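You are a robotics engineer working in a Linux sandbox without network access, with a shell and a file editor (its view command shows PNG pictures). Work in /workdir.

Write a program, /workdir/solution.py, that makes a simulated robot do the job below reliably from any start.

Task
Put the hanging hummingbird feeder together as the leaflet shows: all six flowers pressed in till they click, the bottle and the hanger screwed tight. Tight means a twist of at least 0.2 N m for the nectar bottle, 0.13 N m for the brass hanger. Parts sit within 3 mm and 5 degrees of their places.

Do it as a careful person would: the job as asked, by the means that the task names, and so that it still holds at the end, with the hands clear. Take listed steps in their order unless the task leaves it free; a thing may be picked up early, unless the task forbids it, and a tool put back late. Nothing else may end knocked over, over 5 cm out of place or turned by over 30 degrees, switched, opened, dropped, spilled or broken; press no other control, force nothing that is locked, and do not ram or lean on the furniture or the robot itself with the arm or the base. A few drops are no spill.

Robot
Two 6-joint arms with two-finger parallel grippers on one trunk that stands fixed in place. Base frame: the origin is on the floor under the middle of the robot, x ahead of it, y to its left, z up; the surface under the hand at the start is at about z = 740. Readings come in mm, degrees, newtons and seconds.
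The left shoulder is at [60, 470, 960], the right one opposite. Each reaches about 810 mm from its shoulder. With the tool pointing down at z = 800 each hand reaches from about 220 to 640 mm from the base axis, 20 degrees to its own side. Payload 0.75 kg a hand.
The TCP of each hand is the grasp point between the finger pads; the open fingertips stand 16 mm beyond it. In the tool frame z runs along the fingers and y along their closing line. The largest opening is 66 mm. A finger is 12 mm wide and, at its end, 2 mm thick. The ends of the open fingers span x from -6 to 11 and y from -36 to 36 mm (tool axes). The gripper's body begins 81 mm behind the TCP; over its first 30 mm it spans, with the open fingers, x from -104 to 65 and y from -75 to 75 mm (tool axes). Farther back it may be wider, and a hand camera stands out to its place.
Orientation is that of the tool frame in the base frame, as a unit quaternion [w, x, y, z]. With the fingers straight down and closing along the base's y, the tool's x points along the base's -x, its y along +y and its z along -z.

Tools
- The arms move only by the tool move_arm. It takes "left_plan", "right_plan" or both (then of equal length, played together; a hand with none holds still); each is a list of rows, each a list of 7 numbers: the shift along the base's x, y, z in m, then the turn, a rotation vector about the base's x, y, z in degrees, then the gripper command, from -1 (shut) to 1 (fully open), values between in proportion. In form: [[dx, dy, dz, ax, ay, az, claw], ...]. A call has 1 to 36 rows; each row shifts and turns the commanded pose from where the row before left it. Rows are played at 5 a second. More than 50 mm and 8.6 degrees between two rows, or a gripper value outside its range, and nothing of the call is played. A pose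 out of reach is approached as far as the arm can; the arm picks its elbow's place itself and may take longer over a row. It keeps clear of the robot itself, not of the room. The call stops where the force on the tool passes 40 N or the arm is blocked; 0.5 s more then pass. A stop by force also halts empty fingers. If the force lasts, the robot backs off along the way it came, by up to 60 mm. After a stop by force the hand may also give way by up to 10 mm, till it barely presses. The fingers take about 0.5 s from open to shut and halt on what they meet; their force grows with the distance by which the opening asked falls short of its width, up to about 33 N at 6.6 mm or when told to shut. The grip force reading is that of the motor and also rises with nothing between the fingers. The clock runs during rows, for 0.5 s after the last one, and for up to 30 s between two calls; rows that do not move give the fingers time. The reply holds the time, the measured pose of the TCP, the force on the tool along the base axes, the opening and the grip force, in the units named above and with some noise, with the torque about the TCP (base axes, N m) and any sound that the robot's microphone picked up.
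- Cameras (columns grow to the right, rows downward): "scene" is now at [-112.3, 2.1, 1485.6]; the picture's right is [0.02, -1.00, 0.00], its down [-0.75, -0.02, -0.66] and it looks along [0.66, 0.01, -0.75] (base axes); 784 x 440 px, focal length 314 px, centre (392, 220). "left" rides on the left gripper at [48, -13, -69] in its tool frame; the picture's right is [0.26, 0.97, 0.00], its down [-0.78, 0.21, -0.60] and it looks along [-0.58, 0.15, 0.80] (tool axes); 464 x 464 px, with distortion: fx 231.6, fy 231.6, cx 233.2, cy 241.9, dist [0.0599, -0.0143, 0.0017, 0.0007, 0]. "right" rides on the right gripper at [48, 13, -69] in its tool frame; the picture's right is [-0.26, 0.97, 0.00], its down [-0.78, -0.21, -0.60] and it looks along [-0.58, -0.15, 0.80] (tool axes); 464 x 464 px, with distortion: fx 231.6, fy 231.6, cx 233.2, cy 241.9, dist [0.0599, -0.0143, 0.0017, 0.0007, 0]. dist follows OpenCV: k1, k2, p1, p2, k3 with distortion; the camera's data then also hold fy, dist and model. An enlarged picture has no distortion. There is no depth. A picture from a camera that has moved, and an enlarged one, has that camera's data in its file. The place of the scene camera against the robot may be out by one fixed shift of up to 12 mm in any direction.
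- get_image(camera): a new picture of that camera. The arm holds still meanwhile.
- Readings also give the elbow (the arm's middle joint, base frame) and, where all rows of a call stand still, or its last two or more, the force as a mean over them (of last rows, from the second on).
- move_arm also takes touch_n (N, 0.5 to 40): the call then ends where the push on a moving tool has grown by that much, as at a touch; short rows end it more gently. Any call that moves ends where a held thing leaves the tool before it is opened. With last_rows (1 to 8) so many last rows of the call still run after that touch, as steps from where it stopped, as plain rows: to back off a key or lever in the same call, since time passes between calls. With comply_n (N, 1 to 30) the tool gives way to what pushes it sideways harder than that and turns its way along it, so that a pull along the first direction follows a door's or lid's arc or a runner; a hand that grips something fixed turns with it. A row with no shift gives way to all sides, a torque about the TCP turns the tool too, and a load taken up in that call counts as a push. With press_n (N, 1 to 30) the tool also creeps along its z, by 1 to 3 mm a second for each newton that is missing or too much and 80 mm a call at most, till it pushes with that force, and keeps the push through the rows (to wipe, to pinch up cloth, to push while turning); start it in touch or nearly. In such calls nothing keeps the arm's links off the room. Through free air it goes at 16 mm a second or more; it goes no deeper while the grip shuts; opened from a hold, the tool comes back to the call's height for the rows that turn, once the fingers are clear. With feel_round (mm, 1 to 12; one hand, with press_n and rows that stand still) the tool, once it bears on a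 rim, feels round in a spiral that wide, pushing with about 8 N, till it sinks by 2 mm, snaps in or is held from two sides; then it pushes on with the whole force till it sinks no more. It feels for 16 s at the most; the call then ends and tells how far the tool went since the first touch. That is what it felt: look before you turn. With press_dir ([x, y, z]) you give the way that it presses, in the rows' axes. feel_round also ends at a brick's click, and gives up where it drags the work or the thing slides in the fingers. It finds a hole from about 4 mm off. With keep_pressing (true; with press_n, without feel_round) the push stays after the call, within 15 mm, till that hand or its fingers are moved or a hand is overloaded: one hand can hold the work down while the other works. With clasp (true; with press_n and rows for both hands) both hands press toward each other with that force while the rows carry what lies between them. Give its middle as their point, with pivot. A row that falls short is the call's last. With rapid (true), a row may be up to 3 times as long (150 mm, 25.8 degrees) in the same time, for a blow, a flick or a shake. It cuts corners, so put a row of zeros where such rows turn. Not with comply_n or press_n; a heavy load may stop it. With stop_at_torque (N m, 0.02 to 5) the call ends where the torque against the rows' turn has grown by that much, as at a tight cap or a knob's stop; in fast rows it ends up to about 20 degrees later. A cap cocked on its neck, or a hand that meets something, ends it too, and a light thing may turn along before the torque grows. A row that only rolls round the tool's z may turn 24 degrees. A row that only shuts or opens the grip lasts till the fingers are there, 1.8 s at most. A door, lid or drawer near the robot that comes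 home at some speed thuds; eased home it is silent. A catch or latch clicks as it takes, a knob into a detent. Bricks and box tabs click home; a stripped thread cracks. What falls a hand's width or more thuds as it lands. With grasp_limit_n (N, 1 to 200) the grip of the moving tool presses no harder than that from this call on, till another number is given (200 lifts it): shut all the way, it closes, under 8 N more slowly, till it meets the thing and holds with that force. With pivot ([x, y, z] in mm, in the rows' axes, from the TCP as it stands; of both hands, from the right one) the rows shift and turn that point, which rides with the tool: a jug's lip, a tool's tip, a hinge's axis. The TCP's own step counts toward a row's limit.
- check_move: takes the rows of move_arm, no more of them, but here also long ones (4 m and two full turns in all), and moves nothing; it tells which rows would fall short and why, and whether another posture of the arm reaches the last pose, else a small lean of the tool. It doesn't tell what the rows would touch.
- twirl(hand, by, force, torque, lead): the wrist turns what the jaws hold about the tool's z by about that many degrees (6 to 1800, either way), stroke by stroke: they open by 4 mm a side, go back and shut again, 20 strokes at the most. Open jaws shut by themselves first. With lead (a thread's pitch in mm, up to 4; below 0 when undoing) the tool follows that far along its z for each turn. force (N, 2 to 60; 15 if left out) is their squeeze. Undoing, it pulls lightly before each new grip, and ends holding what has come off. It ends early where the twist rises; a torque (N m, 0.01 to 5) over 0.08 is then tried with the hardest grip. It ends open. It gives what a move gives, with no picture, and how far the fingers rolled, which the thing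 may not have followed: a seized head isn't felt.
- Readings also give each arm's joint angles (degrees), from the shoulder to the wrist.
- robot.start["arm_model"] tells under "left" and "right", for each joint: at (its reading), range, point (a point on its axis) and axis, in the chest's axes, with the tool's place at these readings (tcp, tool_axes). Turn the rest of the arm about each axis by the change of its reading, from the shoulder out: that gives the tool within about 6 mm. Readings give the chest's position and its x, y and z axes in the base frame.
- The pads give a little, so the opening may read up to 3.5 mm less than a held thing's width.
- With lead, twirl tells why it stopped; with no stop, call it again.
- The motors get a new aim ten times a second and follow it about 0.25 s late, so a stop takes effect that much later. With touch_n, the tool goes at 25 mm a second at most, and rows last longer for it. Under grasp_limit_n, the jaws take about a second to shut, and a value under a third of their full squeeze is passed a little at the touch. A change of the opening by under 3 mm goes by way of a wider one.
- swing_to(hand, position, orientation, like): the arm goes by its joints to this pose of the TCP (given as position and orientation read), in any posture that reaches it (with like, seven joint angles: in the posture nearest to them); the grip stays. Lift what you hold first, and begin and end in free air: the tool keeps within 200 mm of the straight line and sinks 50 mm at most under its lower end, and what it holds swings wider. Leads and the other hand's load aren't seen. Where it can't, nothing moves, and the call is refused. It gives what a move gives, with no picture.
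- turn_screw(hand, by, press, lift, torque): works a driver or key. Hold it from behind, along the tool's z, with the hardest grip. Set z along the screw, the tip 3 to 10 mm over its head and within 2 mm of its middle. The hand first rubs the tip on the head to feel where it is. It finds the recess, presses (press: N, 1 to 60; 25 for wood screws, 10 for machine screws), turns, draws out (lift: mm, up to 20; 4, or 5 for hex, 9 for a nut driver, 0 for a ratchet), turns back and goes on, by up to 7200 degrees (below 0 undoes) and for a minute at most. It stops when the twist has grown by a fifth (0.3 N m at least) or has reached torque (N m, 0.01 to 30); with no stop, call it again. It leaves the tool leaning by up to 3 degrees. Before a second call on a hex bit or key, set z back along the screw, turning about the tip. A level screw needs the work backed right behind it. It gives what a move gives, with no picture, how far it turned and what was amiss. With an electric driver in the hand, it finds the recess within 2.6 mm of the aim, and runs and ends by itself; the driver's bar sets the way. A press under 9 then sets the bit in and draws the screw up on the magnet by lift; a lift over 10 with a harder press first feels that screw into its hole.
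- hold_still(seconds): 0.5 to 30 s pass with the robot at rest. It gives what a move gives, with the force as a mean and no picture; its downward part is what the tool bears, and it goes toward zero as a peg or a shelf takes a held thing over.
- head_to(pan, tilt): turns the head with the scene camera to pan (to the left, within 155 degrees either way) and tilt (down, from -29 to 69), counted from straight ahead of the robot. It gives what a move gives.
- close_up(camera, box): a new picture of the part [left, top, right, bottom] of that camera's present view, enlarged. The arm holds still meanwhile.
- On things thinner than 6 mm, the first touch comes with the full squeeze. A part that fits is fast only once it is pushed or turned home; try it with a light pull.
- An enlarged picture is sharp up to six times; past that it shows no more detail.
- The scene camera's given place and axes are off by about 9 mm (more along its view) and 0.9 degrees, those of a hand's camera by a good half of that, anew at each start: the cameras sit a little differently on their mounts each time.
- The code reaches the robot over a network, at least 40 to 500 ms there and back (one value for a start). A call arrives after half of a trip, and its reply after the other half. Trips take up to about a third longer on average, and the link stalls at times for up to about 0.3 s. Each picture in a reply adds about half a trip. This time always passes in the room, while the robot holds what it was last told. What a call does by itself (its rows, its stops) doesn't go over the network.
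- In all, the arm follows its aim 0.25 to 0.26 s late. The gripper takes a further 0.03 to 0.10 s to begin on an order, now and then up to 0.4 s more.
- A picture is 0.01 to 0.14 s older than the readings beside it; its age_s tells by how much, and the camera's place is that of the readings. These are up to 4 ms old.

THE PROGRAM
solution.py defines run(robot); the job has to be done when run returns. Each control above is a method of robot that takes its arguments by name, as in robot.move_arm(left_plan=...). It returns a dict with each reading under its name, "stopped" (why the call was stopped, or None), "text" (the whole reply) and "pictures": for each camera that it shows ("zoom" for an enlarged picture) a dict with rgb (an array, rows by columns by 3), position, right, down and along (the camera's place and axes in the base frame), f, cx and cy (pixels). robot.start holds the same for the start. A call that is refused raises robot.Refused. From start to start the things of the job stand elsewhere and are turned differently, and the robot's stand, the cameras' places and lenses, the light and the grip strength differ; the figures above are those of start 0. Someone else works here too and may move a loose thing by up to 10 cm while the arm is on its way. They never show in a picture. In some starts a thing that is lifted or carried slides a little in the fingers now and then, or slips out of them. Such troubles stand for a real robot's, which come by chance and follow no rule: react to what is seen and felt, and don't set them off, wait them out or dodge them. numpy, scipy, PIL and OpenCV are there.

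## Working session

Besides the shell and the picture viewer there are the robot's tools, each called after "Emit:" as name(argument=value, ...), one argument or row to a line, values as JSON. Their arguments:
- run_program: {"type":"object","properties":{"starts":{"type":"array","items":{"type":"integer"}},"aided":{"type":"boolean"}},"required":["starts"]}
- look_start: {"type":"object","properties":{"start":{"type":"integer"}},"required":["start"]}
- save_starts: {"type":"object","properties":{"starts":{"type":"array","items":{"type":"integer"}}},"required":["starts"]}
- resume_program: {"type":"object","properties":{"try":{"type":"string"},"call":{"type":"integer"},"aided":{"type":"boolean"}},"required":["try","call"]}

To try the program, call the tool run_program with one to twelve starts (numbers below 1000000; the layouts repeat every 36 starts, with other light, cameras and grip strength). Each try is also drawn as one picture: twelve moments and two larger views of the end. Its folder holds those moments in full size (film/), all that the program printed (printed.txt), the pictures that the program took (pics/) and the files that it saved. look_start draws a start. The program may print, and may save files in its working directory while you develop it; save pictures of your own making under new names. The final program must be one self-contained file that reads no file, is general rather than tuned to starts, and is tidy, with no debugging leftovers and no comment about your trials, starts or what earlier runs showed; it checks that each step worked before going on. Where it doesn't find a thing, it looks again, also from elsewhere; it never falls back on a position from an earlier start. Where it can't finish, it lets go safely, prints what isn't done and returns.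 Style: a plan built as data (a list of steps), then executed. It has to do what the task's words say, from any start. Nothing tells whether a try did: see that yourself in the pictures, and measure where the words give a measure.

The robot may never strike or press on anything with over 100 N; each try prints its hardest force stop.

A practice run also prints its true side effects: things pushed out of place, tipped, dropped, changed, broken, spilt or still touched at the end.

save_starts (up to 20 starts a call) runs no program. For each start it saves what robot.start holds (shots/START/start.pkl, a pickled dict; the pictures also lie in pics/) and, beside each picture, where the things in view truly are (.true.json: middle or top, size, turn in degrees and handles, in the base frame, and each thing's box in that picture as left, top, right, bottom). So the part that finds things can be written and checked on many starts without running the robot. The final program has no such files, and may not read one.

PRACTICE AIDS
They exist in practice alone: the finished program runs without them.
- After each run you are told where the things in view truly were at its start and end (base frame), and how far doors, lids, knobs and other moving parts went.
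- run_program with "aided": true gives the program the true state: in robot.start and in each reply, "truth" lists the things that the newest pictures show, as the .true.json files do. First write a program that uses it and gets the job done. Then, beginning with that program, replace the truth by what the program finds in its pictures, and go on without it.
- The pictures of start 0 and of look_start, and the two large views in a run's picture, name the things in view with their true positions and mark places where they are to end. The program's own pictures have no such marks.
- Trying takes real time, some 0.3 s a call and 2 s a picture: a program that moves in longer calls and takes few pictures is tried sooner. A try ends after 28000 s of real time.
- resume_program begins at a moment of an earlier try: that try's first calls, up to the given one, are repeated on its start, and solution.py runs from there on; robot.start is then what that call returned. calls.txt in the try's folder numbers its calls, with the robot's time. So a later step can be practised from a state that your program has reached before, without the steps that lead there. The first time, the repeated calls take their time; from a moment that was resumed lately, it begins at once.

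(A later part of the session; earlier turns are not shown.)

```bash
cd /workdir && cat src/h_plan.py src/i_skills.py
```

```text
# ------------------------------------------------------------------ planning

class Trouble(Exception):
    """A step did not go as it should; it may be tried again after a new look."""


@functools.cache
def gripper_points(opening):
    """Points on the skin of the hand in the tool frame, and the berth that each should be given."""
    fingers = [(x, side * (opening / 2 + y), 16 - back)
               for back in (0, 4, 8, 12, 17, 23, 30, 38, 47, 57, 68, 80) for side in (-1, 1)
               for x in np.linspace(max(-2.2 - 0.36 * back, -28), min(7.6 + 0.21 * back, 28), 4)
               for y in np.linspace(0, min(2.3 + 0.42 * back, 36), 3)]
    camera = [(x, y, z) for x, z in ((38, -76), (47, -69), (56, -63), (65, -75), (65, -95)) for y in range(-28, 29, 14)]
    rail = grid(np.linspace(-38, 38, 5), np.linspace(-75, 75, 11), (-81, -115)).reshape(-1, 3)
    bracket = grid(np.linspace(-104, -50, 4), np.linspace(-36, 36, 5), (-81, -115, -150)).reshape(-1, 3)
    wrist = grid((-45, 0, 45), (-45, 0, 45), (-150, -185, -220)).reshape(-1, 3)
    points = np.r_[fingers, camera, rail, bracket, wrist]
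    return points, np.clip((-points[:, 2] - 20) / 10, 0, 5)


def grasp_frame(kind, spin, slant, side=1):
    """The tool in a part's frame, the fingers slanted against its axis."""
    radius, height = kind.grip
    height -= kind.sag * abs(np.sin(np.radians(slant)))
    bite = kind.bite + 3 * abs(np.sin(np.radians(slant)))
    tip = FINGERTIP * (not kind.screwed, 1, 1)
    return pose(axes=about_z(spin)) @ pose((0, side * radius, height), about_y(180 - slant)) @ pose(UP * bite - tip)


class Grasp(NamedTuple):
    cost: float
    arm: Arm
    frame: np.ndarray
    spin: float
    slant: float
    side: int
    opening: float
    sunk: float = 0.0  # how far the fingertips have to go into a hole


class Goal(NamedTuple):
    """Where a part is to go at any turn about its axis, the slant allowed, and a cost of the tool's pose."""
    frame: np.ndarray
    slant: float
    liking: Callable = lambda arm, tool: 0.0

    def frames(self):
        return [self.frame @ pose(UP * 4, about_z(angle)) for angle in range(0, 360, 15)]


class Move(NamedTuple):
    """A grasp of a part, and where it is to be set down unless it can go straight to its goal."""
    cost: float
    part: Part = None
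    grasp: Grasp = None
    stop: np.ndarray = None


NO_MOVE = Move(np.inf)


class Planner:
    """Chooses grasps, places and paths that are in reach and clear of everything known."""

    TILTS = (0, 12, -12, 24, -24, 34, -34, 39, -39, 44, -44, 49, -49, 54, 60, 70, 80, 90)

    def __init__(self, world):
        self.world, self.site, self.fitter, self.ignored = world, None, None, None

    # clearance

    def obstacles(self, but=None):
        return [(part.shape, inv(part.frame())) for part in self.world.parts
                if part is not but and part is not self.ignored and not isinstance(part.root(), Arm)]

    def gaps(self, points, berth, obstacles):
        """The least distance of these points from each thing nearby."""
        gaps = [(points[:, 2] - berth).min() - TABLE, (self.world.wall_distance(points) - berth).min()]
        low = points[:, 2] - berth < TABLE + 125
        if low.any():
            gaps += [(slab.distance(points[low]) - berth[low]).min() for slab in [ROBOT_DECK, *self.world.slabs]]
        for shape, into in obstacles:
            local = apply(into, points)
            near = ((local - shape.middle) ** 2).sum(1) < (shape.extent + berth + 30) ** 2
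            if near.any():
                gaps.append((shape.distance(local[near]) - berth[near]).min())
        return np.array(gaps)

    def arm_gaps(self, arm, tool, opening, obstacles):
        points, berth = gripper_points(round(opening))
        shoulder, elbow, wrist = arm.kinematics.links(arm.kinematics.joints(tool))
        links = np.r_[np.linspace(shoulder, elbow, 8)[4:], np.linspace(elbow, wrist, 8)[1:]]
        return self.gaps(np.r_[apply(tool, points), links], np.r_[berth, [38] * len(links)], obstacles)

    def strain(self, arm, tool):
        """The cost of a posture; infinite out of reach."""
        slack = min(arm.slack(tool), arm.slack(shifted(tool, 25 * UP)) + 2)
        if slack < 2:
            return np.inf
        slant = angle_between(tool[:3, 2], -UP)
        return max(0.0, 16 - slack) + 0.3 * slant + 0.02 * abs(arm.kinematics.joints(tool)[5])

    def crowding(self, arm, tool, opening, obstacles):
        """The cost of the things close to a pose of the hand; infinite if it would touch."""
        gaps = self.arm_gaps(arm, tool, opening, obstacles)
        return np.inf if gaps.min() < 0.3 else 0.5 * (np.clip(7 - gaps, 0, 7) ** 2).sum()

    # grasps

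    def grasps(self, part):
        """The best way to take a part where it lies, for each arm and slant."""
        kind, frame, obstacles = part.kind, part.frame(), self.obstacles()
        up, tilt, solid = frame[2, :3], tilt_of(frame), not kind.grip[0]
        if 15 < tilt < 165:
            spins = [(heading(-up), tilt), (heading(up), -tilt)]
        else:
            spins = [(spin, 0 if tilt < 90 else 180) for spin in np.arange(0, 360, 12)]
        hull = apply(frame, part.shape.hull)
        rim, grasps = float(self.world.floor(part.middle()[None], 14)[0]), []
        in_hole = any((hole.aside(hull) < 3).all() for hole in self.world.holes)
        for arm, lean, side in itertools.product(self.world.arms.values(), self.TILTS, (1,) if solid else (1, -1)):
            options, best = [], {}
            for (spin, slope), higher in itertools.product(spins, (0, 0.8 * kind.bite)[:1 + solid * (abs(lean) > 30)]):
                slant = wrap(slope + lean)
                grasp = grasp_frame(kind, spin, slant, side)
                tip = apply(frame @ grasp, FINGER_EDGE[:3] * (1, 0, 1))[:, 2].min()
                lack = max(higher, hull[:, 2].min() + 2.5 - tip) * solid
                grasp, sunk = shifted(grasp, up * lack), max(0.0, rim + 1 - tip - lack) * in_hole
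                options.append((self.strain(arm, frame @ grasp) + 3 * lack + 5 * sunk, spin, slant, grasp, sunk))
            options.sort(key=lambda option: option[0])
            for (strain, spin, slant, grasp, sunk), gap in itertools.product(options, (6, 3.5)):
                cost, opening = strain + 3 * (6 - gap), min(WIDE_OPEN, kind.width + 2 * gap)
                limit, tool = best[slant].cost if slant in best else np.inf, shifted(frame @ grasp, UP * sunk)
                if cost < limit and (cost := cost + self.crowding(arm, tool, opening, obstacles)) < limit:
                    best[slant] = Grasp(cost, arm, grasp, spin, slant, side, opening, sunk)
            grasps += best.values()
        return sorted(grasps, key=lambda grasp: grasp.cost)

    def placing(self, part, arm, grasp, frames, liking=lambda arm, tool: 0.0, limit=np.inf):
        """The cheapest of these poses of a held part, as (cost, pose); grasp is the tool in its frame."""
        obstacles, best = self.obstacles(part), (np.inf, None)
        options = [(self.strain(arm, frame @ grasp) + liking(arm, frame @ grasp), frame) for frame in frames]
        for strain, frame in sorted(options, key=lambda option: option[0]):
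            if strain < limit:
                cost = strain + self.crowding(arm, frame @ grasp, min(WIDE_OPEN, part.kind.width + 8), obstacles)
                if cost < limit:
                    best, limit = (cost, frame), cost
        return best

    def direct(self, part, grasps, goal):
        """The best grasp that serves both to pick the part and to bring it to its goal."""
        best = NO_MOVE
        for grasp in grasps:
            cost = grasp.cost + 0.5 * abs(grasp.slant)
            if abs(grasp.slant) <= goal.slant and cost < best.cost:
                cost += self.placing(part, grasp.arm, grasp.frame, goal.frames(), goal.liking)[0]
                best = Move(cost, part, grasp) if cost < best.cost else best
        return best

    # places on the table

    def room_at(self, spots, part, radius, ignore=()):
        """How much room is left round a circle at each of these spots."""
        room = np.full(len(spots), np.inf)
        for slab in self.world.slabs:
            rise = slab.top[2, 3] - spots[:, 2]
            span = radius if rise.max() > 10 else min(radius, part.shape.radius + 14)
            room = np.minimum(room, np.where(rise > 1, slab.aside(spots) - span + 6, np.inf))
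        for other in self.world.parts:
            if other is not part and other not in ignore and not isinstance(other.root(), Arm):
                reach = other.shape.radius if tilt_of(other.frame()) < 15 else other.shape.extent
                room = np.minimum(room, norm(spots[:, :2] - other.middle()[:2], axis=1) - reach - radius)
        return room

    def free_spots(self, part, radius, ignore=()):
        """Level places with that much room, each with the room that is left over."""
        spots, foot = MAP[::4, ::4].reshape(-1, 3).copy(), part.shape.radius + 8
        spots[:, 2] = self.world.floor(spots)
        level = (self.world.floor(spots, foot) == self.world.floor(spots, -foot)) & (spots[:, 2] < TABLE + 10)
        room = np.minimum(self.room_at(spots, part, radius, ignore), self.world.room[::4, ::4].ravel() - radius)
        return spots[level & (room > 0)], room[level & (room > 0)]

    def relay(self, part, grasps, away=None):
        """A move to a place on the table from where the fitting hand can take the part upright."""
        spots, room = self.free_spots(part, part.shape.radius + 14)
        reach = norm(spots[:, :2] - self.fitter.kinematics.shoulder[:2], axis=1)
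        costs = (np.clip(reach - 490, 0, None) * 0.3 + np.clip(reach - 560, 0, None) + np.clip(270 - reach, 0, None)
                 + 0.4 * np.clip(45 - room, 0, None) + 0.02 * norm(spots - part.middle(), axis=1))
        keep_off = 125 + part.shape.radius + 60 * (part.shape.height > 100)
        for place in [self.site] + [away] * (away is not None):
            costs += 5 * np.clip(keep_off - norm(spots[:, :2] - place[:2], axis=1), 0, None)
        best, tilt = NO_MOVE, tilt_of(part.frame())
        leans = [(0, 0)] + [(lean, 2 * lean) for lean in (12, 24) if lean <= part.kind.rights] + [(90, 150)] * (tilt > 150)
        for grasp, (lean, extra) in itertools.product(grasps, leans):
            lean *= np.sign(grasp.slant)
            slope = abs(grasp.slant - lean)
            if slope > (50 if part.shape.height < 100 else 90):
                continue
            span = norm(spots[:, :2] - grasp.arm.kinematics.shoulder[:2], axis=1)
            within = np.flatnonzero(span < 580 + 200 * np.sin(np.radians(slope)))
            for index in within[np.argsort(costs[within])][:48:4]:
                cost = grasp.cost + extra + costs[index]
                if cost + 0.3 * slope < best.cost:
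                    rest = self.world.lowered(part.shape, pose(spots[index], about_y(lean) @ about_z(-grasp.spin)))
                    frames = [pose(rest[:3, 3], about_z(yaw) @ rest[:3, :3]) for yaw in range(0, 360, 15)]
                    more, frame = self.placing(part, grasp.arm, grasp.frame, frames, limit=best.cost - cost)
                    best = Move(cost + more, part, grasp, frame) if more < np.inf else best
        return best

    def move_toward(self, part, goal):
        """The next move that brings a part to its goal or nearer to it."""
        grasps = self.grasps(part)
        move = self.direct(part, grasps, goal)
        upright = self.placing(part, self.fitter, grasp_frame(part.kind, 0, 0), goal.frames(), goal.liking)[0]
        if move.cost > upright + 70:
            relay = self.relay(part, grasps)
            if relay.cost + upright + 70 < move.cost:
                before, after = (norm(at[:2, 3] - self.fitter.kinematics.shoulder[:2]) for at in (part.frame(), relay.stop))
                return relay if after < max(575, before - 40) or tilt_of(part.frame()) > 15 else move
        return move

    def unblock(self, part, goal):
        """A move of the loose part that stands in the way of this one."""
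        others = [other for other in self.world.parts if other is not part and not other.fitted]
        for other in sorted(others, key=lambda other: norm(other.middle() - part.middle()) - 2 * other.shape.extent):
            self.ignored = other
            freed = self.move_toward(part, goal).part
            self.ignored = None
            if freed and (move := self.relay(other, self.grasps(other), part.middle())).part:
                return move
        return NO_MOVE

    def in_the_way(self, part, sites):
        """Whether a small part would be under the ring at these sites, or too near it to be taken."""
        hull = apply(part.frame(), part.shape.hull[::5])
        return norm(sites[:, None, :2] - hull[:, :2], axis=2).min(1) < 97 + 30 * (tilt_of(part.frame()) > 60)

    def choose_site(self, basin):
        """The place for the feeder, with room for the ring, and the hand that will fit the parts."""
        small = [part for part in self.world.parts if part.shape.radius < 30]
        spots, room = self.free_spots(basin, 100, small)
        here = basin.frame()[None, :3, 3]
        spots, room = np.r_[here, spots], np.r_[self.room_at(here, basin, 94, small), room]
        costs = 0.3 * np.clip(30 - room, 0, None) + 0.03 * norm(spots - here, axis=1)
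        costs[0] += -25 + 40 * max(0.0, -room[0]) + 200 * (tilt_of(basin.frame()) > 3)
        for part in small:
            costs += 60 * self.in_the_way(part, spots)
        costs += np.clip(170 - self.world.wall_distance(spots), 0, None)
        options = []
        for arm in self.world.arms.values():
            reach = norm(spots[:, :2] - arm.kinematics.shoulder[:2], axis=1)
            total = costs + np.clip(reach - 490, 0, None) * 0.6 + np.clip(reach - 535, 0, None) * 5
            total += np.clip(260 - reach, 0, None) + 0.4 * sum(
                max(0.0, norm((part.middle() - arm.kinematics.shoulder)[:2]) - 700)
                for part in self.world.parts if part.shape.radius > 60)
            options.append((total.min(), arm, spots[total.argmin()]))
        _, self.fitter, self.site = min(options, key=lambda option: option[0])

    # paths

    def route(self, arm, goal, berth=22.0):
        """Joint readings for a way up, across and down to a pose, no higher than need be."""
        start, obstacles = arm.tool(), self.obstacles()
        cargo = [apply(inv(start) @ part.frame(), part.shape.hull) for part in self.world.parts if part.root() is arm]
        best = (-np.inf, None)
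        for first, last in sorted(itertools.product(range(0, 281, 35), repeat=2), key=sum):
            ends = [shifted(start, UP * first), shifted(goal, UP * last)]
            if any(rise and end[2, 3] > 1130 for rise, end in zip((first, last), ends)):
                continue
            up = arm.line(start, ends[0], 25) if first else [arm.q]
            over = np.clip(arm.joints(ends[1]), *arm.kinematics.LIMITS.T)
            across, least = arm.arc(up[-1], over), np.inf
            for q in across[:-1]:
                tool = arm.tool(q)
                gaps = [self.arm_gaps(arm, tool, max(arm.opening, arm.claw), obstacles)]
                gaps += [self.gaps(apply(tool, hull), np.zeros(len(hull)), obstacles) for hull in cargo]
                least = min(least, np.concatenate(gaps).min())
                if least <= best[0]:
                    break
            if least > best[0]:
                best = (least + 1, up + across + (arm.line(ends[1], goal, 25) if last else []))
            if least > berth:
                break
        return best[1]


# -------------------------------------------------------------------- skills

class Worker:
    """Looking, picking and putting down, each with its check."""

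    STANDOFF = 75.0

    def __init__(self, robot):
        self.robot, self.world = robot, World(robot)
        self.planner, self.arms = Planner(self.world), list(self.world.arms.values())
        self.grasp = None

    def named(self, name, fitted):
        return [part for part in self.world.parts if part.name == name and part.fitted == fitted]

    def held(self, arm):
        return next((part for part in self.world.parts if part.carrier is arm), None)

    # moving

    def check(self, arm, stopped):
        if stopped:
            raise Trouble(f"the {arm.hand} arm was stopped: {stopped}")

    def travel(self, arm, goal):
        self.check(arm, arm.follow(self.planner.route(arm, goal), settle=1))

    def slide(self, arm, offset, step=12.0):
        self.check(arm, arm.follow(arm.line(arm.tool(), shifted(arm.tool(), offset), step), settle=1))

    def approach(self, arm, goal, point=FINGERTIP, **options):
        self.check(arm, arm.reach(goal, point, **options))

    def park(self, arm):
        goal = pose((270, np.sign(arm.kinematics.shoulder[1]) * 540, 1090), pointing_down(0))
        if norm(arm.tool()[:3, 3] - goal[:3, 3]) > 60:
            self.travel(arm, goal)

    def make_way(self, arm):
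        for other in self.arms:
            if other is not arm:
                self.park(other)

    # looking

    def look(self, arm, *needed):
        """Correct the belief by the hand's camera. One of the needed parts must show in it, unless all are hidden."""
        view, held = self.world.hand_view(arm), self.held(arm)
        if arm.opening > 30 and not held:
            self.world.find_fingers(arm, view)
        seen = self.world.observe(view)
        if held and not seen[held]:
            seen[held] = self.world.seek(view, held, (2, 5))
        missed = [part for part in needed if seen[part] is False]
        if missed and not any(map(seen.get, needed)) and not any(self.world.seek(view, part, (2, 5)) for part in missed):
            raise Trouble(f"the {missed[0].name} is not where it was", missed[0])
        return seen

    def survey(self):
        """Look over the whole table with both arms out of the way."""
        for arm in self.arms:
            self.park(arm)
        self.robot.head_to(pan=0, tilt=52)
        view, first = self.world.scene_view(), not self.world.parts
        self.world.find_boards(view)
        self.world.review(view)
        self.world.detect(view)
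        if first:
            for arm in self.arms:
                self.calibrate(arm)
            self.world.find_boards(view)
        self.world.find_room(view)

    def calibrate(self, arm):
        """Look at the large parts from a few postures, which shows how far the readings are off."""
        shoulder = arm.kinematics.shoulder * (1, 1, 0)
        offsets = [part.middle() * (1, 1, 0) - shoulder for part in self.world.parts if part.shape.extent > 50]
        offsets = sorted(offsets, key=norm)[:2]
        self.make_way(arm)
        for offset, roll, height in zip(offsets[::-1] * 2, (45, 0, -45), (1060, 1020, 1000)):
            spot = shoulder + unit(offset) * np.clip(norm(offset) - 30, 280, 500) + UP * height
            self.travel(arm, pose(spot, pointing_down(heading(offset) + roll)))
            self.look(arm)

    def search(self, name):
        """The loose parts of a kind; if none is known, look again, and then from elsewhere."""
        if not self.named(name, False):
            self.survey()
        for arm, bearing, roll in itertools.product(self.arms, (-50, -20, 15), (0, 100)):
            if self.named(name, False):
                break
            bearing *= np.sign(arm.kinematics.shoulder[1])
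            self.make_way(arm)
            spot = arm.kinematics.shoulder + about_z(bearing) @ (500, 0, 50)
            self.travel(arm, pose(spot, pointing_down(bearing + roll * np.sign(bearing))))
            view = self.world.hand_view(arm)
            self.world.observe(view)
            self.world.detect(view)
        if not self.named(name, False):
            raise Trouble(f"no loose {name} is to be seen")
        return self.named(name, False)

    # picking and putting down

    def pick(self, part, grasp, standoff=STANDOFF):
        arm, self.grasp = grasp.arm, grasp

        def tool(back):
            return part.frame() @ grasp.frame @ pose(-UP * back)

        self.make_way(arm)
        arm.claw = WIDE_OPEN
        if standoff:
            self.travel(arm, tool(standoff))
            part.loosen(variance((1.5, 1.5, 0.2), (0.2, 0.2, 2)))
            self.look(arm, part)
        self.approach(arm, tool(part.kind.bite + 22), tolerance=2.5)
        self.look(arm, part)
        arm.grip(grasp.opening)
        self.approach(arm, tool(part.kind.bite + 8), tolerance=1.5)
        self.approach(arm, shifted(tool(0), UP * grasp.sunk), tolerance=1.3)
        if grasp.sunk:
            for opening in (part.kind.width + 6, part.kind.width + 2):
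                arm.grip(opening)
                arm.press(2, 4)
        arm.grip(0)
        if not -6 < arm.opening - part.kind.width < 4:
            raise Trouble(f"the fingers missed the {part.name}", part)
        local = inv(arm.tool()) @ part.frame()
        pinch = apply(local, about_z(grasp.spin) @ (0, grasp.side * part.kind.grip[0], part.kind.grip[1]))
        doubt = swivel(variance((1.5, 0.7, 1.5), (2.5, 4, 6)), apply(local, part.shape.middle) - pinch)
        part.put(arm.tool() @ shifted(local, (0, -pinch[1], 0)), doubt, arm)

    def lift(self, part):
        self.slide(part.carrier, 40 * UP)
        self.look(part.carrier)

    def bring(self, part, target, height, **options):
        """Hold a part at a height over its target pose."""
        goal = shifted(target, UP * height) @ inv(part.local())
        self.approach(part.carrier, goal, part.local()[:3, 3], **options)

    def release(self, part, carrier=None):
        """Let go and draw the fingers back."""
        arm = part.carrier
        part.put(part.frame(), variance(1.5, (2, 2, 4)), carrier)
        arm.grip(part.kind.width + 10)
        self.slide(arm, -arm.tool()[:3, 2] * (part.kind.bite + 30), 10)

    def set_down(self, part, frame):
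        arm = part.carrier
        self.travel(arm, shifted(frame, UP * 30) @ inv(part.local()))
        part.loosen(variance(1.0, 2.0))
        self.look(arm)
        frame = self.world.lowered(part.shape, frame)
        self.bring(part, frame, 8, tolerance=4)
        self.slide(arm, -UP * (part.frame()[2, 3] - frame[2, 3] + 2), 3)
        self.release(part)
        rest = self.world.lowered(part.shape, pose(part.frame()[:3, 3], swing(part.frame()[:3, 2], UP) @ part.frame()[:3, :3]))
        part.put(rest, self.world.rest_doubt(part.shape, rest, 3.0))
        self.look(arm, part)

    def carry_out(self, move):
        self.pick(move.part, move.grasp)
        self.lift(move.part)
        if move.stop is not None:
            self.set_down(move.part, move.stop)

    def fetch(self, name, goal):
        """Take a part so that it can go to its goal; set it down on the way, or move another, if need be."""
        for part in self.named(name, False):
            if part.carrier in self.arms:
                return part
        for _ in range(6):
            parts = sorted(self.search(name), key=lambda part: norm(part.middle() - goal.frame[:3, 3]))
            moves = itertools.chain((self.planner.move_toward(part, goal) for part in parts),
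                                    (self.planner.unblock(part, goal) for part in parts))
            move = next((move for move in moves if move.part), None)
            if move is None:
                break
            self.carry_out(move)
            if move.stop is None:
                return move.part
        raise Trouble(f"the {name} is out of reach")

    def let_go(self):
        """Set down what is held, open both hands and take them clear."""
        for arm in self.arms:
            part = self.held(arm)
            if part and part.threaded:
                part.put(part.frame(), variance(3.0, 3.0), self.named("basin", True)[0])
            elif part and arm.opening > part.kind.width - 8:
                self.put_away(part)
            elif part:
                self.world.parts.remove(part)
            if arm.tool()[2, 3] < 1000:
                arm.grip(max(arm.claw, arm.opening + 12))
                arm.follow(arm.line(arm.tool(), arm.tool() @ pose(-45 * UP), 10), settle=1)
            arm.grip(WIDE_OPEN)

    def put_away(self, part):
        """Find a held part a place on the table, as gently as can still be done."""
        arm = part.carrier
        try:
            self.slide(arm, 25 * UP)
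            self.look(arm)
            move = self.planner.relay(part, [self.grasp._replace(frame=inv(part.local()))])
            if move.part:
                self.set_down(part, move.stop)
        except Trouble as trouble:
            print(f"while setting the {part.name} down:", trouble.args[0])
        if part.carrier is arm:
            arm.press(2, 36)
            self.world.parts.remove(part)
```

```bash
cd /workdir && cat src/j_job.py exp/trace.py exp/full.py t4.py t15.py
```

```text
# ------------------------------------------------------------------- the job

class Thread(NamedTuple):
    strokes: int   # about how many of the wrist it takes
    torque: float  # N m to tighten to, with a margin over what counts as tight
    press: float   # N that keep the feeder from turning along


class Step(NamedTuple):
    action: str
    part: str
    onto: str = "table"
    seat: np.ndarray = np.eye(4)  # the part's final pose in the frame of what it goes onto
    entry: float = 0.0            # the height over the seat at which the two first meet
    slant: float = 0.0            # how far the fingers may slant against its axis
    thread: Thread = None


PLAN = [
    Step("stand", "basin", slant=50),
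    Step("slip_on", "ring", "basin", pose(12 * UP), entry=20, slant=35),
    Step("slip_on", "cover", "basin", pose(32 * UP), entry=16, slant=45),
    *[Step("click_in", "flower", "cover", port @ pose(-10.5 * UP), entry=10.5, slant=25) for port in PORTS],
    Step("screw_on", "bottle", "basin", pose(37.3 * UP), entry=10.7, thread=Thread(4, 0.40, 12)),
    Step("slip_on", "moat", "bottle", pose(124.5 * UP), entry=37.5, slant=35),
    Step("screw_on", "hanger", "bottle", pose(149.5 * UP), entry=12.5, thread=Thread(5, 0.23, 10)),
]


class Assembler(Worker):
    """The actions that the plan is made of."""

    ATTEMPTS = 5

    def base(self, step):
        return self.named(step.onto, True)[0]

    def goal(self, step):
        base = self.base(step)
        seat = base.frame() @ step.seat

        def liking(arm, tool):
            """A screw wants the wrist wound back, a flower the camera turned to the cover."""
            if step.thread:
                return 0.2 * (arm.kinematics.joints(tool)[5] + 170)
            return 0.2 * (norm(step.seat[:2, 3]) + tool[:2, 0] @ (base.frame() - seat)[:2, 3])

        return Goal(seat, step.slant, liking)

    def clear_site(self):
        """Move small parts out of the place that the ring will take."""
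        for part in list(self.world.parts):
            if not part.fitted and part.shape.radius < 30 and self.planner.in_the_way(part, self.planner.site[None]):
                move = self.planner.relay(part, self.planner.grasps(part))
                if move.part:
                    self.let_go()
                    self.carry_out(move)

    def hover(self, part, step):
        """Bring a held part just over the place where it goes in."""
        arm, base, goal = part.carrier, self.base(step), self.goal(step)
        _, best = self.planner.placing(part, arm, inv(part.local()), goal.frames(), goal.liking)
        if best is None:
            raise Trouble(f"the {part.name} cannot be brought to its place as it is held")
        seat = inv(base.frame()) @ best @ pose(-4 * UP)
        self.travel(arm, shifted(best, UP * (step.entry + 26)) @ inv(part.local()))
        part.loosen(variance(1.0, 2.0))
        self.world.jolt(1, 3)
        marks = [mark for mark in self.world.parts if mark.fitted and base in (mark, mark.carrier)]
        sightings = [self.look(arm, *marks)[part]]
        for height, tolerance in ((12, 1.5), (5, 0.7)):
            self.bring(part, base.frame() @ seat, step.entry + height, tolerance=tolerance)
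            sightings.append(self.look(arm)[part])
        if not any(sightings):
            raise Trouble(f"the {part.name} has shifted in the fingers")

    def height(self, part, step):
        """How far a part is over its seat."""
        return (inv(self.base(step).frame() @ step.seat) @ part.frame())[2, 3]

    def lower_in(self, part, step, depth):
        """Lower a held part till it is so deep in; feel round for the way if it bears on the rim."""
        arm = part.carrier
        for _ in range(3):
            self.hover(part, step)
            arm.press(3, min(36, int(12 + step.entry / 1.5)))
            if self.height(part, step) > step.entry - max(depth, 4):
                arm.press(5, 36, feel_round=3)
            part.loosen(variance(1.0, 2.0))
            self.look(arm)
            if -7 < self.height(part, step) < step.entry - depth:
                return
            self.slide(arm, 15 * UP)
        raise Trouble(f"the {part.name} does not go onto the {step.onto}")

    def seat(self, part, step, doubt, height=0.0):
        """Take a part to be in line with its seat, at the turn that it has."""
        place = self.base(step).frame() @ step.seat
        yaw = heading((inv(place) @ part.frame())[:3, 0])
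        part.put(place @ pose(UP * height, about_z(yaw)), doubt, self.base(step))

    def confirm(self, part, step, arm, clicked=False):
        """See that a part that was let go sits in its seat, and count it as fitted."""
        self.seat(part, step, variance((1, 1, 2.5), (2, 2, 15)))
        self.world.jolt(2, 4)
        self.look(arm, *[part] * (not clicked))
        slant = angle_between(part.frame()[:3, 2], self.base(step).frame()[:3, 2])
        if not clicked and (self.height(part, step) > 3.5 or slant > 4.5 + 20 / part.shape.radius):
            raise Trouble(f"the {part.name} does not sit in its place")
        self.seat(part, step, variance((0.4, 0.4, 0.1), (0.05, 0.05, 4)))
        part.fitted = True

    # actions

    def stand(self, step):
        """Stand the basin where there is room and where one hand can do all the fitting."""
        basin = self.search(step.part)[0]
        self.planner.choose_site(basin)
        self.clear_site()
        if norm((basin.frame()[:3, 3] - self.planner.site)[:2]) > 8:
            goal = Goal(pose(self.planner.site), step.slant)
            basin = self.fetch(step.part, goal)
            _, frame = self.planner.placing(basin, basin.carrier, inv(basin.local()), goal.frames())
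            if frame is None:
                raise Trouble("the basin cannot be brought to its place as it is held")
            self.set_down(basin, frame)
        basin.put(pose((*basin.frame()[:2, 3], TABLE)), variance((2, 2, 0.1), (0.05, 0.05, 0)))
        basin.fitted = True

    def slip_on(self, step):
        self.planner.site = self.base(step).frame()[:3, 3]
        if step.onto == "basin":
            self.clear_site()
        part = self.fetch(step.part, self.goal(step))
        arm = part.carrier
        self.lower_in(part, step, 7)
        arm.press(1, 4)
        self.release(part, self.base(step))
        self.confirm(part, step, arm)

    def click_in(self, step):
        flower = self.fetch(step.part, self.goal(step))
        arm = flower.carrier
        for _ in range(3):
            self.hover(flower, step)
            arm.press(10, 16, feel_round=3)
            clicked = self.clicked(arm)
            arm.press(1, 4)
            if clicked:
                break
            flower.loosen(variance(1.5, 3.0))
            self.look(arm)
            if self.height(flower, step) < step.entry - 4:
                break
            self.slide(arm, 15 * UP)
        else:
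            raise Trouble("the flower does not go into its port")
        self.release(flower, self.base(step))
        self.confirm(flower, step, arm, clicked or self.poke(flower, step, arm))

    def clicked(self, arm):
        return any(sound in str(arm.reply.get("heard")) for sound in ("snap", "click"))

    def poke(self, flower, step, arm):
        """Press a flower that stands in its port home with the shut fingertips; true if it clicks."""
        self.world.jolt(2, 4)
        self.look(arm)
        arm.grip(0)
        top = apply(self.base(step).frame() @ step.seat, UP * (flower.shape.height + 8))
        self.approach(arm, shifted(arm.tool(), top - apply(arm.tool(), FINGERTIP)), tolerance=1.2)
        for force in (12, 22):
            arm.press(force, 10)
            if clicked := self.clicked(arm):
                break
        self.slide(arm, 35 * UP)
        arm.grip(WIDE_OPEN)
        return clicked

    def screw_on(self, step):
        """Start a part on its thread, or go on with one that is started, and turn it till it is tight."""
        part = next((part for part in self.named(step.part, False) if part.threaded), None)
        if part:
            move = self.planner.direct(part, self.planner.grasps(part), self.goal(step))
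            if not move.part:
                raise Trouble(f"the {part.name} cannot be taken again")
            self.pick(part, move.grasp)
        else:
            part = self.fetch(step.part, self.goal(step))
            self.lower_in(part, step, -1)
            part.threaded = True
        arm = part.carrier
        for count in range(step.thread.strokes + 4):
            tight = self.stroke(part, step.thread, count >= step.thread.strokes)
            height = np.clip(self.height(part, step), 0, step.entry)
            arm.press(1, 4)
            self.release(part, self.base(step))
            self.world.jolt(4, 20)
            if tight:
                return self.confirm(part, step, arm)
            self.seat(part, step, variance((0.5, 0.5, 2), (0.3, 0.3, 15)), height)
            self.regrip(part, arm)
        raise Trouble(f"the {part.name} does not come tight")

    def stroke(self, part, thread, due):
        """Turn a held screw as far as the wrist goes; true once it bears the full twist.

        It runs under a light push; where it resists, a harder push keeps the feeder from turning along.
        """
        arm, force, resists = part.carrier, 3, due
        for _ in range(30):
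            if arm.q[5] > 148 or arm.opening < part.kind.width - 4:
                break
            if resists:
                force = min(max(force, 0.5 * thread.press) + 0.25 * thread.press, 1.25 * thread.press)
                arm.press(force, 4)
                self.check(arm, arm.twist(part.middle(), 9, 3, force))
            else:
                force = 3
                self.check(arm, arm.twist(part.middle(), min(32, 155 - arm.q[5]), 8, force))
            if resists and arm.torque() > thread.torque:
                return True
            resists = arm.torque() > 0.06 + 0.005 * force
        return False

    def regrip(self, part, arm):
        """Wind the wrist back and take hold again."""
        arm.claw = WIDE_OPEN
        self.check(arm, arm.follow(arm.arc(arm.q, np.r_[arm.q[:5], -155]), settle=1))
        self.look(arm, part)
        spin = heading(-(inv(part.frame()) @ arm.tool())[:3, 0])
        opening = min(WIDE_OPEN, part.kind.width + 12)
        self.pick(part, Grasp(0, arm, grasp_frame(part.kind, spin, 0), spin, 0, 1, opening), standoff=0)

    # running the plan

    def recover(self, trouble):
        """Free the hands, unless only the feeder was lost from sight, and take a fresh look at everything."""
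        for part in trouble.args[1:]:
            if part in self.world.parts and not part.carrier and not part.fitted:
                self.world.refuted.append((part.kind, part.frame()))
                self.world.parts.remove(part)
        if not any(part.fitted for part in trouble.args[1:]):
            self.let_go()
        self.survey()

    def do(self, step):
        trouble = Trouble("")
        for attempt in range(self.ATTEMPTS):
            try:
                if attempt:
                    self.recover(trouble)
                if not self.world.parts:
                    self.survey()
                getattr(self, step.action)(step)
                return True
            except (Trouble, self.robot.Refused) as error:
                trouble = Trouble(*error.args)
                print(f"{step.part} onto {step.onto}:", error.args[0])
        return False

    def work(self, plan):
        """Do the steps in order; gives those that are left."""
        left = list(itertools.dropwhile(self.do, plan))
        with contextlib.suppress(Trouble):
            self.let_go()
            for arm in self.arms:
                self.park(arm)
        return left


def run(robot):
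    left = Assembler(robot).work(PLAN)
    if left:
        print("Not done:", ", ".join(f"{step.part} onto {step.onto}" for step in left))
    else:
        print("The feeder is put together.")
import io, copy, gzip, pickle, time, sys, traceback, os, json
class Rec:
    def __init__(s,robot):
        s.robot=robot; s.start=robot.start; s.Refused=robot.Refused; s.log=[('start',{},dict(robot.start))]; s.truth=[]; s.base=0
    def __getattr__(s,n):
        if n.startswith('__'): raise AttributeError(n)
        def f(**k):
            r=getattr(s.robot,n)(**k); s.log.append((n,k,{x:y for x,y in r.items() if x!='pictures'}))
            t=r.get('truth')
            if t: s.truth=t['things'] if isinstance(t,dict) else t
            return r
        return f
    def __getstate__(s): return {}
    def __setstate__(s,d): pass
OUT=open('trace.txt','w')
def say(*a): print(*a,file=OUT,flush=True)
def r1(a,n=1): return str(np.round(a,n).tolist()).replace(', ',',')
def truth_miss(R,p):
    T=[t for t in R.truth if p.name in t['name'].split()]
    if not T: return ''
    t=min(T,key=lambda t:norm(p.middle()-t['centre']))
    return f"{r1(p.middle()-t['centre'])} tilt {tilt_of(p.frame()):.1f}/{t['tilt']}"
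SHOTS=[]
def overlay_(v,items):
    im=np.clip(v.rgb,0,255).astype(np.uint8)[:,:,::-1].copy()
    for sh,fr in items:
        if apply(fr,sh.middle)[2]<20: continue
        P,n,s=v.outline(sh,fr,[i for i in items if i[1] is not fr])
        for u in v.project(apply(fr,P)): cv2.circle(im,tuple(np.round(u*16).astype(int)),10,(255,0,0),-1,cv2.LINE_AA,4)
    return im
def ncall(R): return R.base+len(R.log)-1
def install(R):
    obs=World.observe
    def observe(W,view,*a,**k):
        n=ncall(R); before=io.BytesIO(); Pk(before).dump(W)
        r=obs(W,view,*a,**k)
        if view.camera!='scene' and any(x is not None and not x and p.name!='basin' and norm(p.middle()-W.arms[view.camera].tool()[:3,3])<p.shape.extent+45 for p,x in r.items()):
            v=copy.copy(view); v.rgb=np.round(view.rgb/W.gains[view.camera]).astype(np.uint8)
            with gzip.open(f'snap{n}.gz','wb',3) as f: f.write(before.getvalue()); Pk(f).dump(v)
        say(f'  look#{n} {view.camera[0]}',' '.join((p.name[:3].upper() if x else p.name[:3])+('*' if isinstance(p.carrier,Arm) else '') for p,x in r.items() if x is not None))
        near=[p for p,x in r.items() if x is not None and (view.camera=='scene' or norm(p.middle()-W.arms[view.camera].tool()[:3,3])<p.shape.extent+75)]
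        if R.truth and near: say('      ',' | '.join(f'{p.name[:3]} {truth_miss(R,p)}' for p in near[:4]))
        im=overlay_(view,W.things(view)); cv2.putText(im,str(n),(4,18),0,.6,(255,255,255),2); cv2.imwrite(f'look{n:04d}.jpg',im,[1,80])
        return r
    World.observe=observe
    read=Arm.read
    def rd(a,reply):
        read(a,reply)
        if len(R.log)>1:
            n,k,_=R.log[-1]; o={x:y for x,y in k.items() if not x.endswith('_plan') and x not in('press_dir','hand')}
            ex=extra(R)
            say(f"    #{ncall(R)} {n[:5]} {a.hand[0]} rows {len(k.get(a.hand+'_plan',[]))} {o or ''} tcp {r1(a.tool()[:3,3])} F {r1(a.force,0)} T {a.torque():.2f} open {a.opening} {ex or ''}")
    Arm.read=rd
    for cls in Worker.__subclasses__()+[Worker]:
      for name,f in list(vars(cls).items()):
        if callable(f) and not name.startswith('_') and name not in('named','look','approach','travel','bring','make_way','slide','park','held','check','base','goal','seat','height','clicked','do','work','carry_out','lift','search','turned_along','clear_site','fetch'):
            def wrapf(f,name):
                def g(self,*a,**k):
                    say(f'{name}',*[x.name if isinstance(x,(Part,)) else f'{x.arm.hand} spin {x.spin:.0f} slant {x.slant:.0f} cost {x.cost:.0f}' if isinstance(x,Grasp) else x.hand if isinstance(x,Arm) else x.part if isinstance(x,Step) and len(a)==1 else '' for x in a],f'@{ncall(R)} cpu {time.process_time():.0f}')
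                    try: return f(self,*a,**k)
                    except Trouble as e:
                        if not hasattr(e,'said'): say(f'= TROUBLE @{ncall(R)} in {name}:',e.args[0][:150]); e.said=1
                        raise
                return g
            if not isinstance(vars(cls)[name],(staticmethod,classmethod)): setattr(cls,name,wrapf(f,name))
class Pk(pickle.Pickler):
    def persistent_id(s,o):
        if isinstance(o,Rec): return 'robot'
        for n,k in KINDS.items():
            if o is k: return 'kind:'+n
            if o is k.shape: return 'shape:'+n
        if isinstance(o,type) and o.__name__ in globals() and globals()[o.__name__] is o and o.__module__==Arm.__module__: return 'class:'+o.__name__
def checkpoint(R,obj,tag=''):
    with open(f'state{ncall(R)}.pkl','wb') as f: Pk(f).dump(obj)
    say('CHECKPOINT',ncall(R),tag)
def restore(R,path):
    class U(pickle.Unpickler):
        def persistent_load(s,i):
            if i=='robot': return R
            a,b=i.split(':'); return KINDS[b] if a=='kind' else KINDS[b].shape if a=='shape' else globals()[b]
    R.base=int(path.split('state')[-1][:-4]); return U(open(path,'rb')).load()
def finish(R): pickle.dump(dict(log=R.log),open('log.pkl','wb'))

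def tr(R,*names):
    return ' | '.join(f"{t['name'].split()[-1][:3]} {r1(t['centre'],0)} y{t['yaw']:.0f} t{t['tilt']}" for t in R.truth if any(n in t['name'].split() for n in names))
def extra(R): return ' '.join(l for l in R.log[-1][2]['text'].split('\n') if not l.startswith(('left_','right_','left j','right j','chest','head','time','truth','stops so'))).replace('; the commanded pose is now the measured one','').replace('the left tool went since the first touch','went').replace(' (left hand)','')[:300]

def extra(R): return ' '.join(l for l in R.log[-1][2]['text'].split('\n') if not l.startswith(('left_','right_','left j','right j','chest','head','time','truth','stops so'))).replace('; the commanded pose is now the measured one','').replace('tool went since the first touch','went').replace(' (left hand)','').replace(' (right hand)','')[:170]
RESUME=None
def true_rel(R,p):
    T=[t for t in R.truth if p.name in t['name'].split()]; B=[t for t in R.truth if 'basin' in t['name'] or 'cover' in t['name'] and p.name not in('cover','ring','basin')]
    if not T or not B: return '?'
    t=min(T,key=lambda t:norm(p.middle()-t['centre'])); d=np.array(t['centre'])-B[0]['centre']
    return f"r{norm(d[:2]):.0f}z{t['centre'][2]:.0f}t{t['tilt']}"
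def run(robot):
    R=Rec(robot); install(R); first=0
    if RESUME:
        w,first=restore(R,RESUME)
        for a in w.arms: a.reply=robot.start
    else: w=Assembler(R)
    do=w.do; h=Assembler.height
    def height(s,p,st):
        v=h(s,p,st); say(f'   height {v:.1f} entry {st.entry} true {true_rel(R,p)}'); return v
    Assembler.height=height
    def rel():
        y={t['name'].split()[-1]:t['yaw'] for t in R.truth}; return f"rel {(y.get('bottle',0)-y.get('basin',0))%360:.0f}/{(y.get('hanger',0)-y.get('bottle',0))%360:.0f}"
    tw=Arm.twist
    def twist(a,*x): r=tw(a,*x); say('     twist',f'{x[3]:.0f} {a.torque():.2f}',rel()); return r
    Arm.twist=twist
    cf=Assembler.confirm
    def confirm(s,p,*x):
        if p.kind.screwed: say('     after',rel())
        return cf(s,p,*x)
    Assembler.confirm=confirm
    def step(st):
        k=next(i for i,x in enumerate(PLAN) if x is st); w.__dict__.pop('do'); checkpoint(R,(w,k),st.part); w.do=step
        n=ncall(R); ok=do(st); p=w.named(st.part,True)
        say(f"= {st.part} {'ok' if ok else 'FAILED'} {n}-{ncall(R)}",*[true_rel(R,q) for q in p]); return ok
    w.do=step
    try: say('= left',[s.part for s in w.work(PLAN[first:])],f'cpu {time.process_time():.0f}')
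    except Exception: say('= CRASH',traceback.format_exc()[-900:].replace('\n','\n= '))
from dv import *
import time,lib_all
class Fake:
    def __init__(s,L): s.start=L[0][2]
def truth(L):
    T={}
    for n,k,r in L:
        for t in r.get('truth',[]) if not isinstance(r.get('truth'),dict) else r['truth']['things']: T[t['name'],tuple(t['centre'])]=t
    return list(T.values())
def errs(W,T):
    o=[]
    for p in W.parts:
        t=min((t for t in T if p.name in t['name']),key=lambda t:norm(p.middle()-t['centre']))
        o.append(f"{p.name[:3]} {np.round(p.middle()-t['centre']).astype(int).tolist()} {tilt_of(p.frame()):.0f}/{t['tilt']}".replace(', ',','))
    return ' | '.join(o)
if __name__=='__main__':
  ims=[]
  for s in map(int,sys.argv[1:]):
    L=log_of('009',s); T=truth(L); W=World(Fake(L)); t0=time.time()
    Q=[]; ad=W.adopt
    def adopt(view,name,rest,fit):
        r=ad(view,name,rest,fit)
        if r: Q.append(f'{name[:3]} {fit.support:.2f}*{view.match(KINDS[name].shape,fit.frame,0,W.things(view,W.parts[-1]))[1]:.2f}')
        return r
    W.adopt=adopt
    v=W.develop(mosaic009(s),'scene'); W.find_boards(v); t1=time.time(); W.detect(v)
    print(s,W.gains['scene'],[(np.round(b.top[:3,3]).tolist(),round(heading(b.top[:3,0]))) for b in W.slabs[::3]],len(W.slabs),'t',round(t1-t0,1),round(time.time()-t1,1),W.missing()); print(*Q)
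    ims.append(cv2.resize(overlay(v,W.things(v))[100:750,300:1900],None,fx=.6,fy=.6,interpolation=cv2.INTER_AREA))
    t0=time.time()
    for n,k,r in L:
        if n=='move_arm':
            for a in W.arms.values(): a.read(r)
        if n=='get_image' and k['camera']!='scene':
            a=W.arms[k['camera']]; u=W.develop(r['pictures'][a.hand],a.hand); f=W.find_fingers(a,u)
            print(a.hand[0],int(f),''.join({True:p.name[0].upper(),False:p.name[0],None:'.'}[None if x is None else bool(x)] for p,x in W.observe(u).items()),end='  ')
    print('\n',errs(W,T),round(time.time()-t0,1)); print([W.belief[b].round(1).tolist() for b in('scene',('left','joints'),('right','joints'))])
  montage(ims,2,'tmp/m.png')
from t4 import *
import inspect,textwrap
S=[]
for s in (0,1,5,7,8,11,12):
    L=log_of('009',s); T=truth(L); W=World(Fake(L)); v=W.develop(mosaic009(s),'scene'); W.find_boards(v)
    seeds={}
    for name in ('moat','hanger','cover','flower','bottle','basin'):
        t=[t for t in T if name in t['name']][0]; tilt=min(KINDS[name].rests,key=lambda r:abs(r-t['tilt']))
        c=v.project(apply(inv(W.eye(v)),np.array(t['centre'],float)+UP*35*(name=='bottle' and not tilt)))
        seeds[name]=(tilt,c)
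    S.append((W,v,seeds))
src=textwrap.dedent(inspect.getsource(View.edges))
for label,reps in eval(sys.argv[1]).items():
    t=src
    for a,b in reps: assert a in t,a; t=t.replace(a,b)
    ns={}; exec(t,vars(lib_all),ns); View.edges=ns['edges']; print(label)
    for name in ('moat','hanger','cover','flower','bottle','basin'):
        q=[max([c[3].support for c in W.candidates(v,name,sd[name][0],sd[name][1],25)],default=0) for W,v,sd in S]
        print(f'  {name[:3]} {np.mean(q):.2f}/{min(q):.2f}',end='')
    q=[max([c[3].support for c in W.candidates(v,'moat',90,sd['moat'][1],25)],default=0) for W,v,sd in S]; print(f'  lying moat {np.mean(q):.2f}/{max(q):.2f}',flush=True)
```

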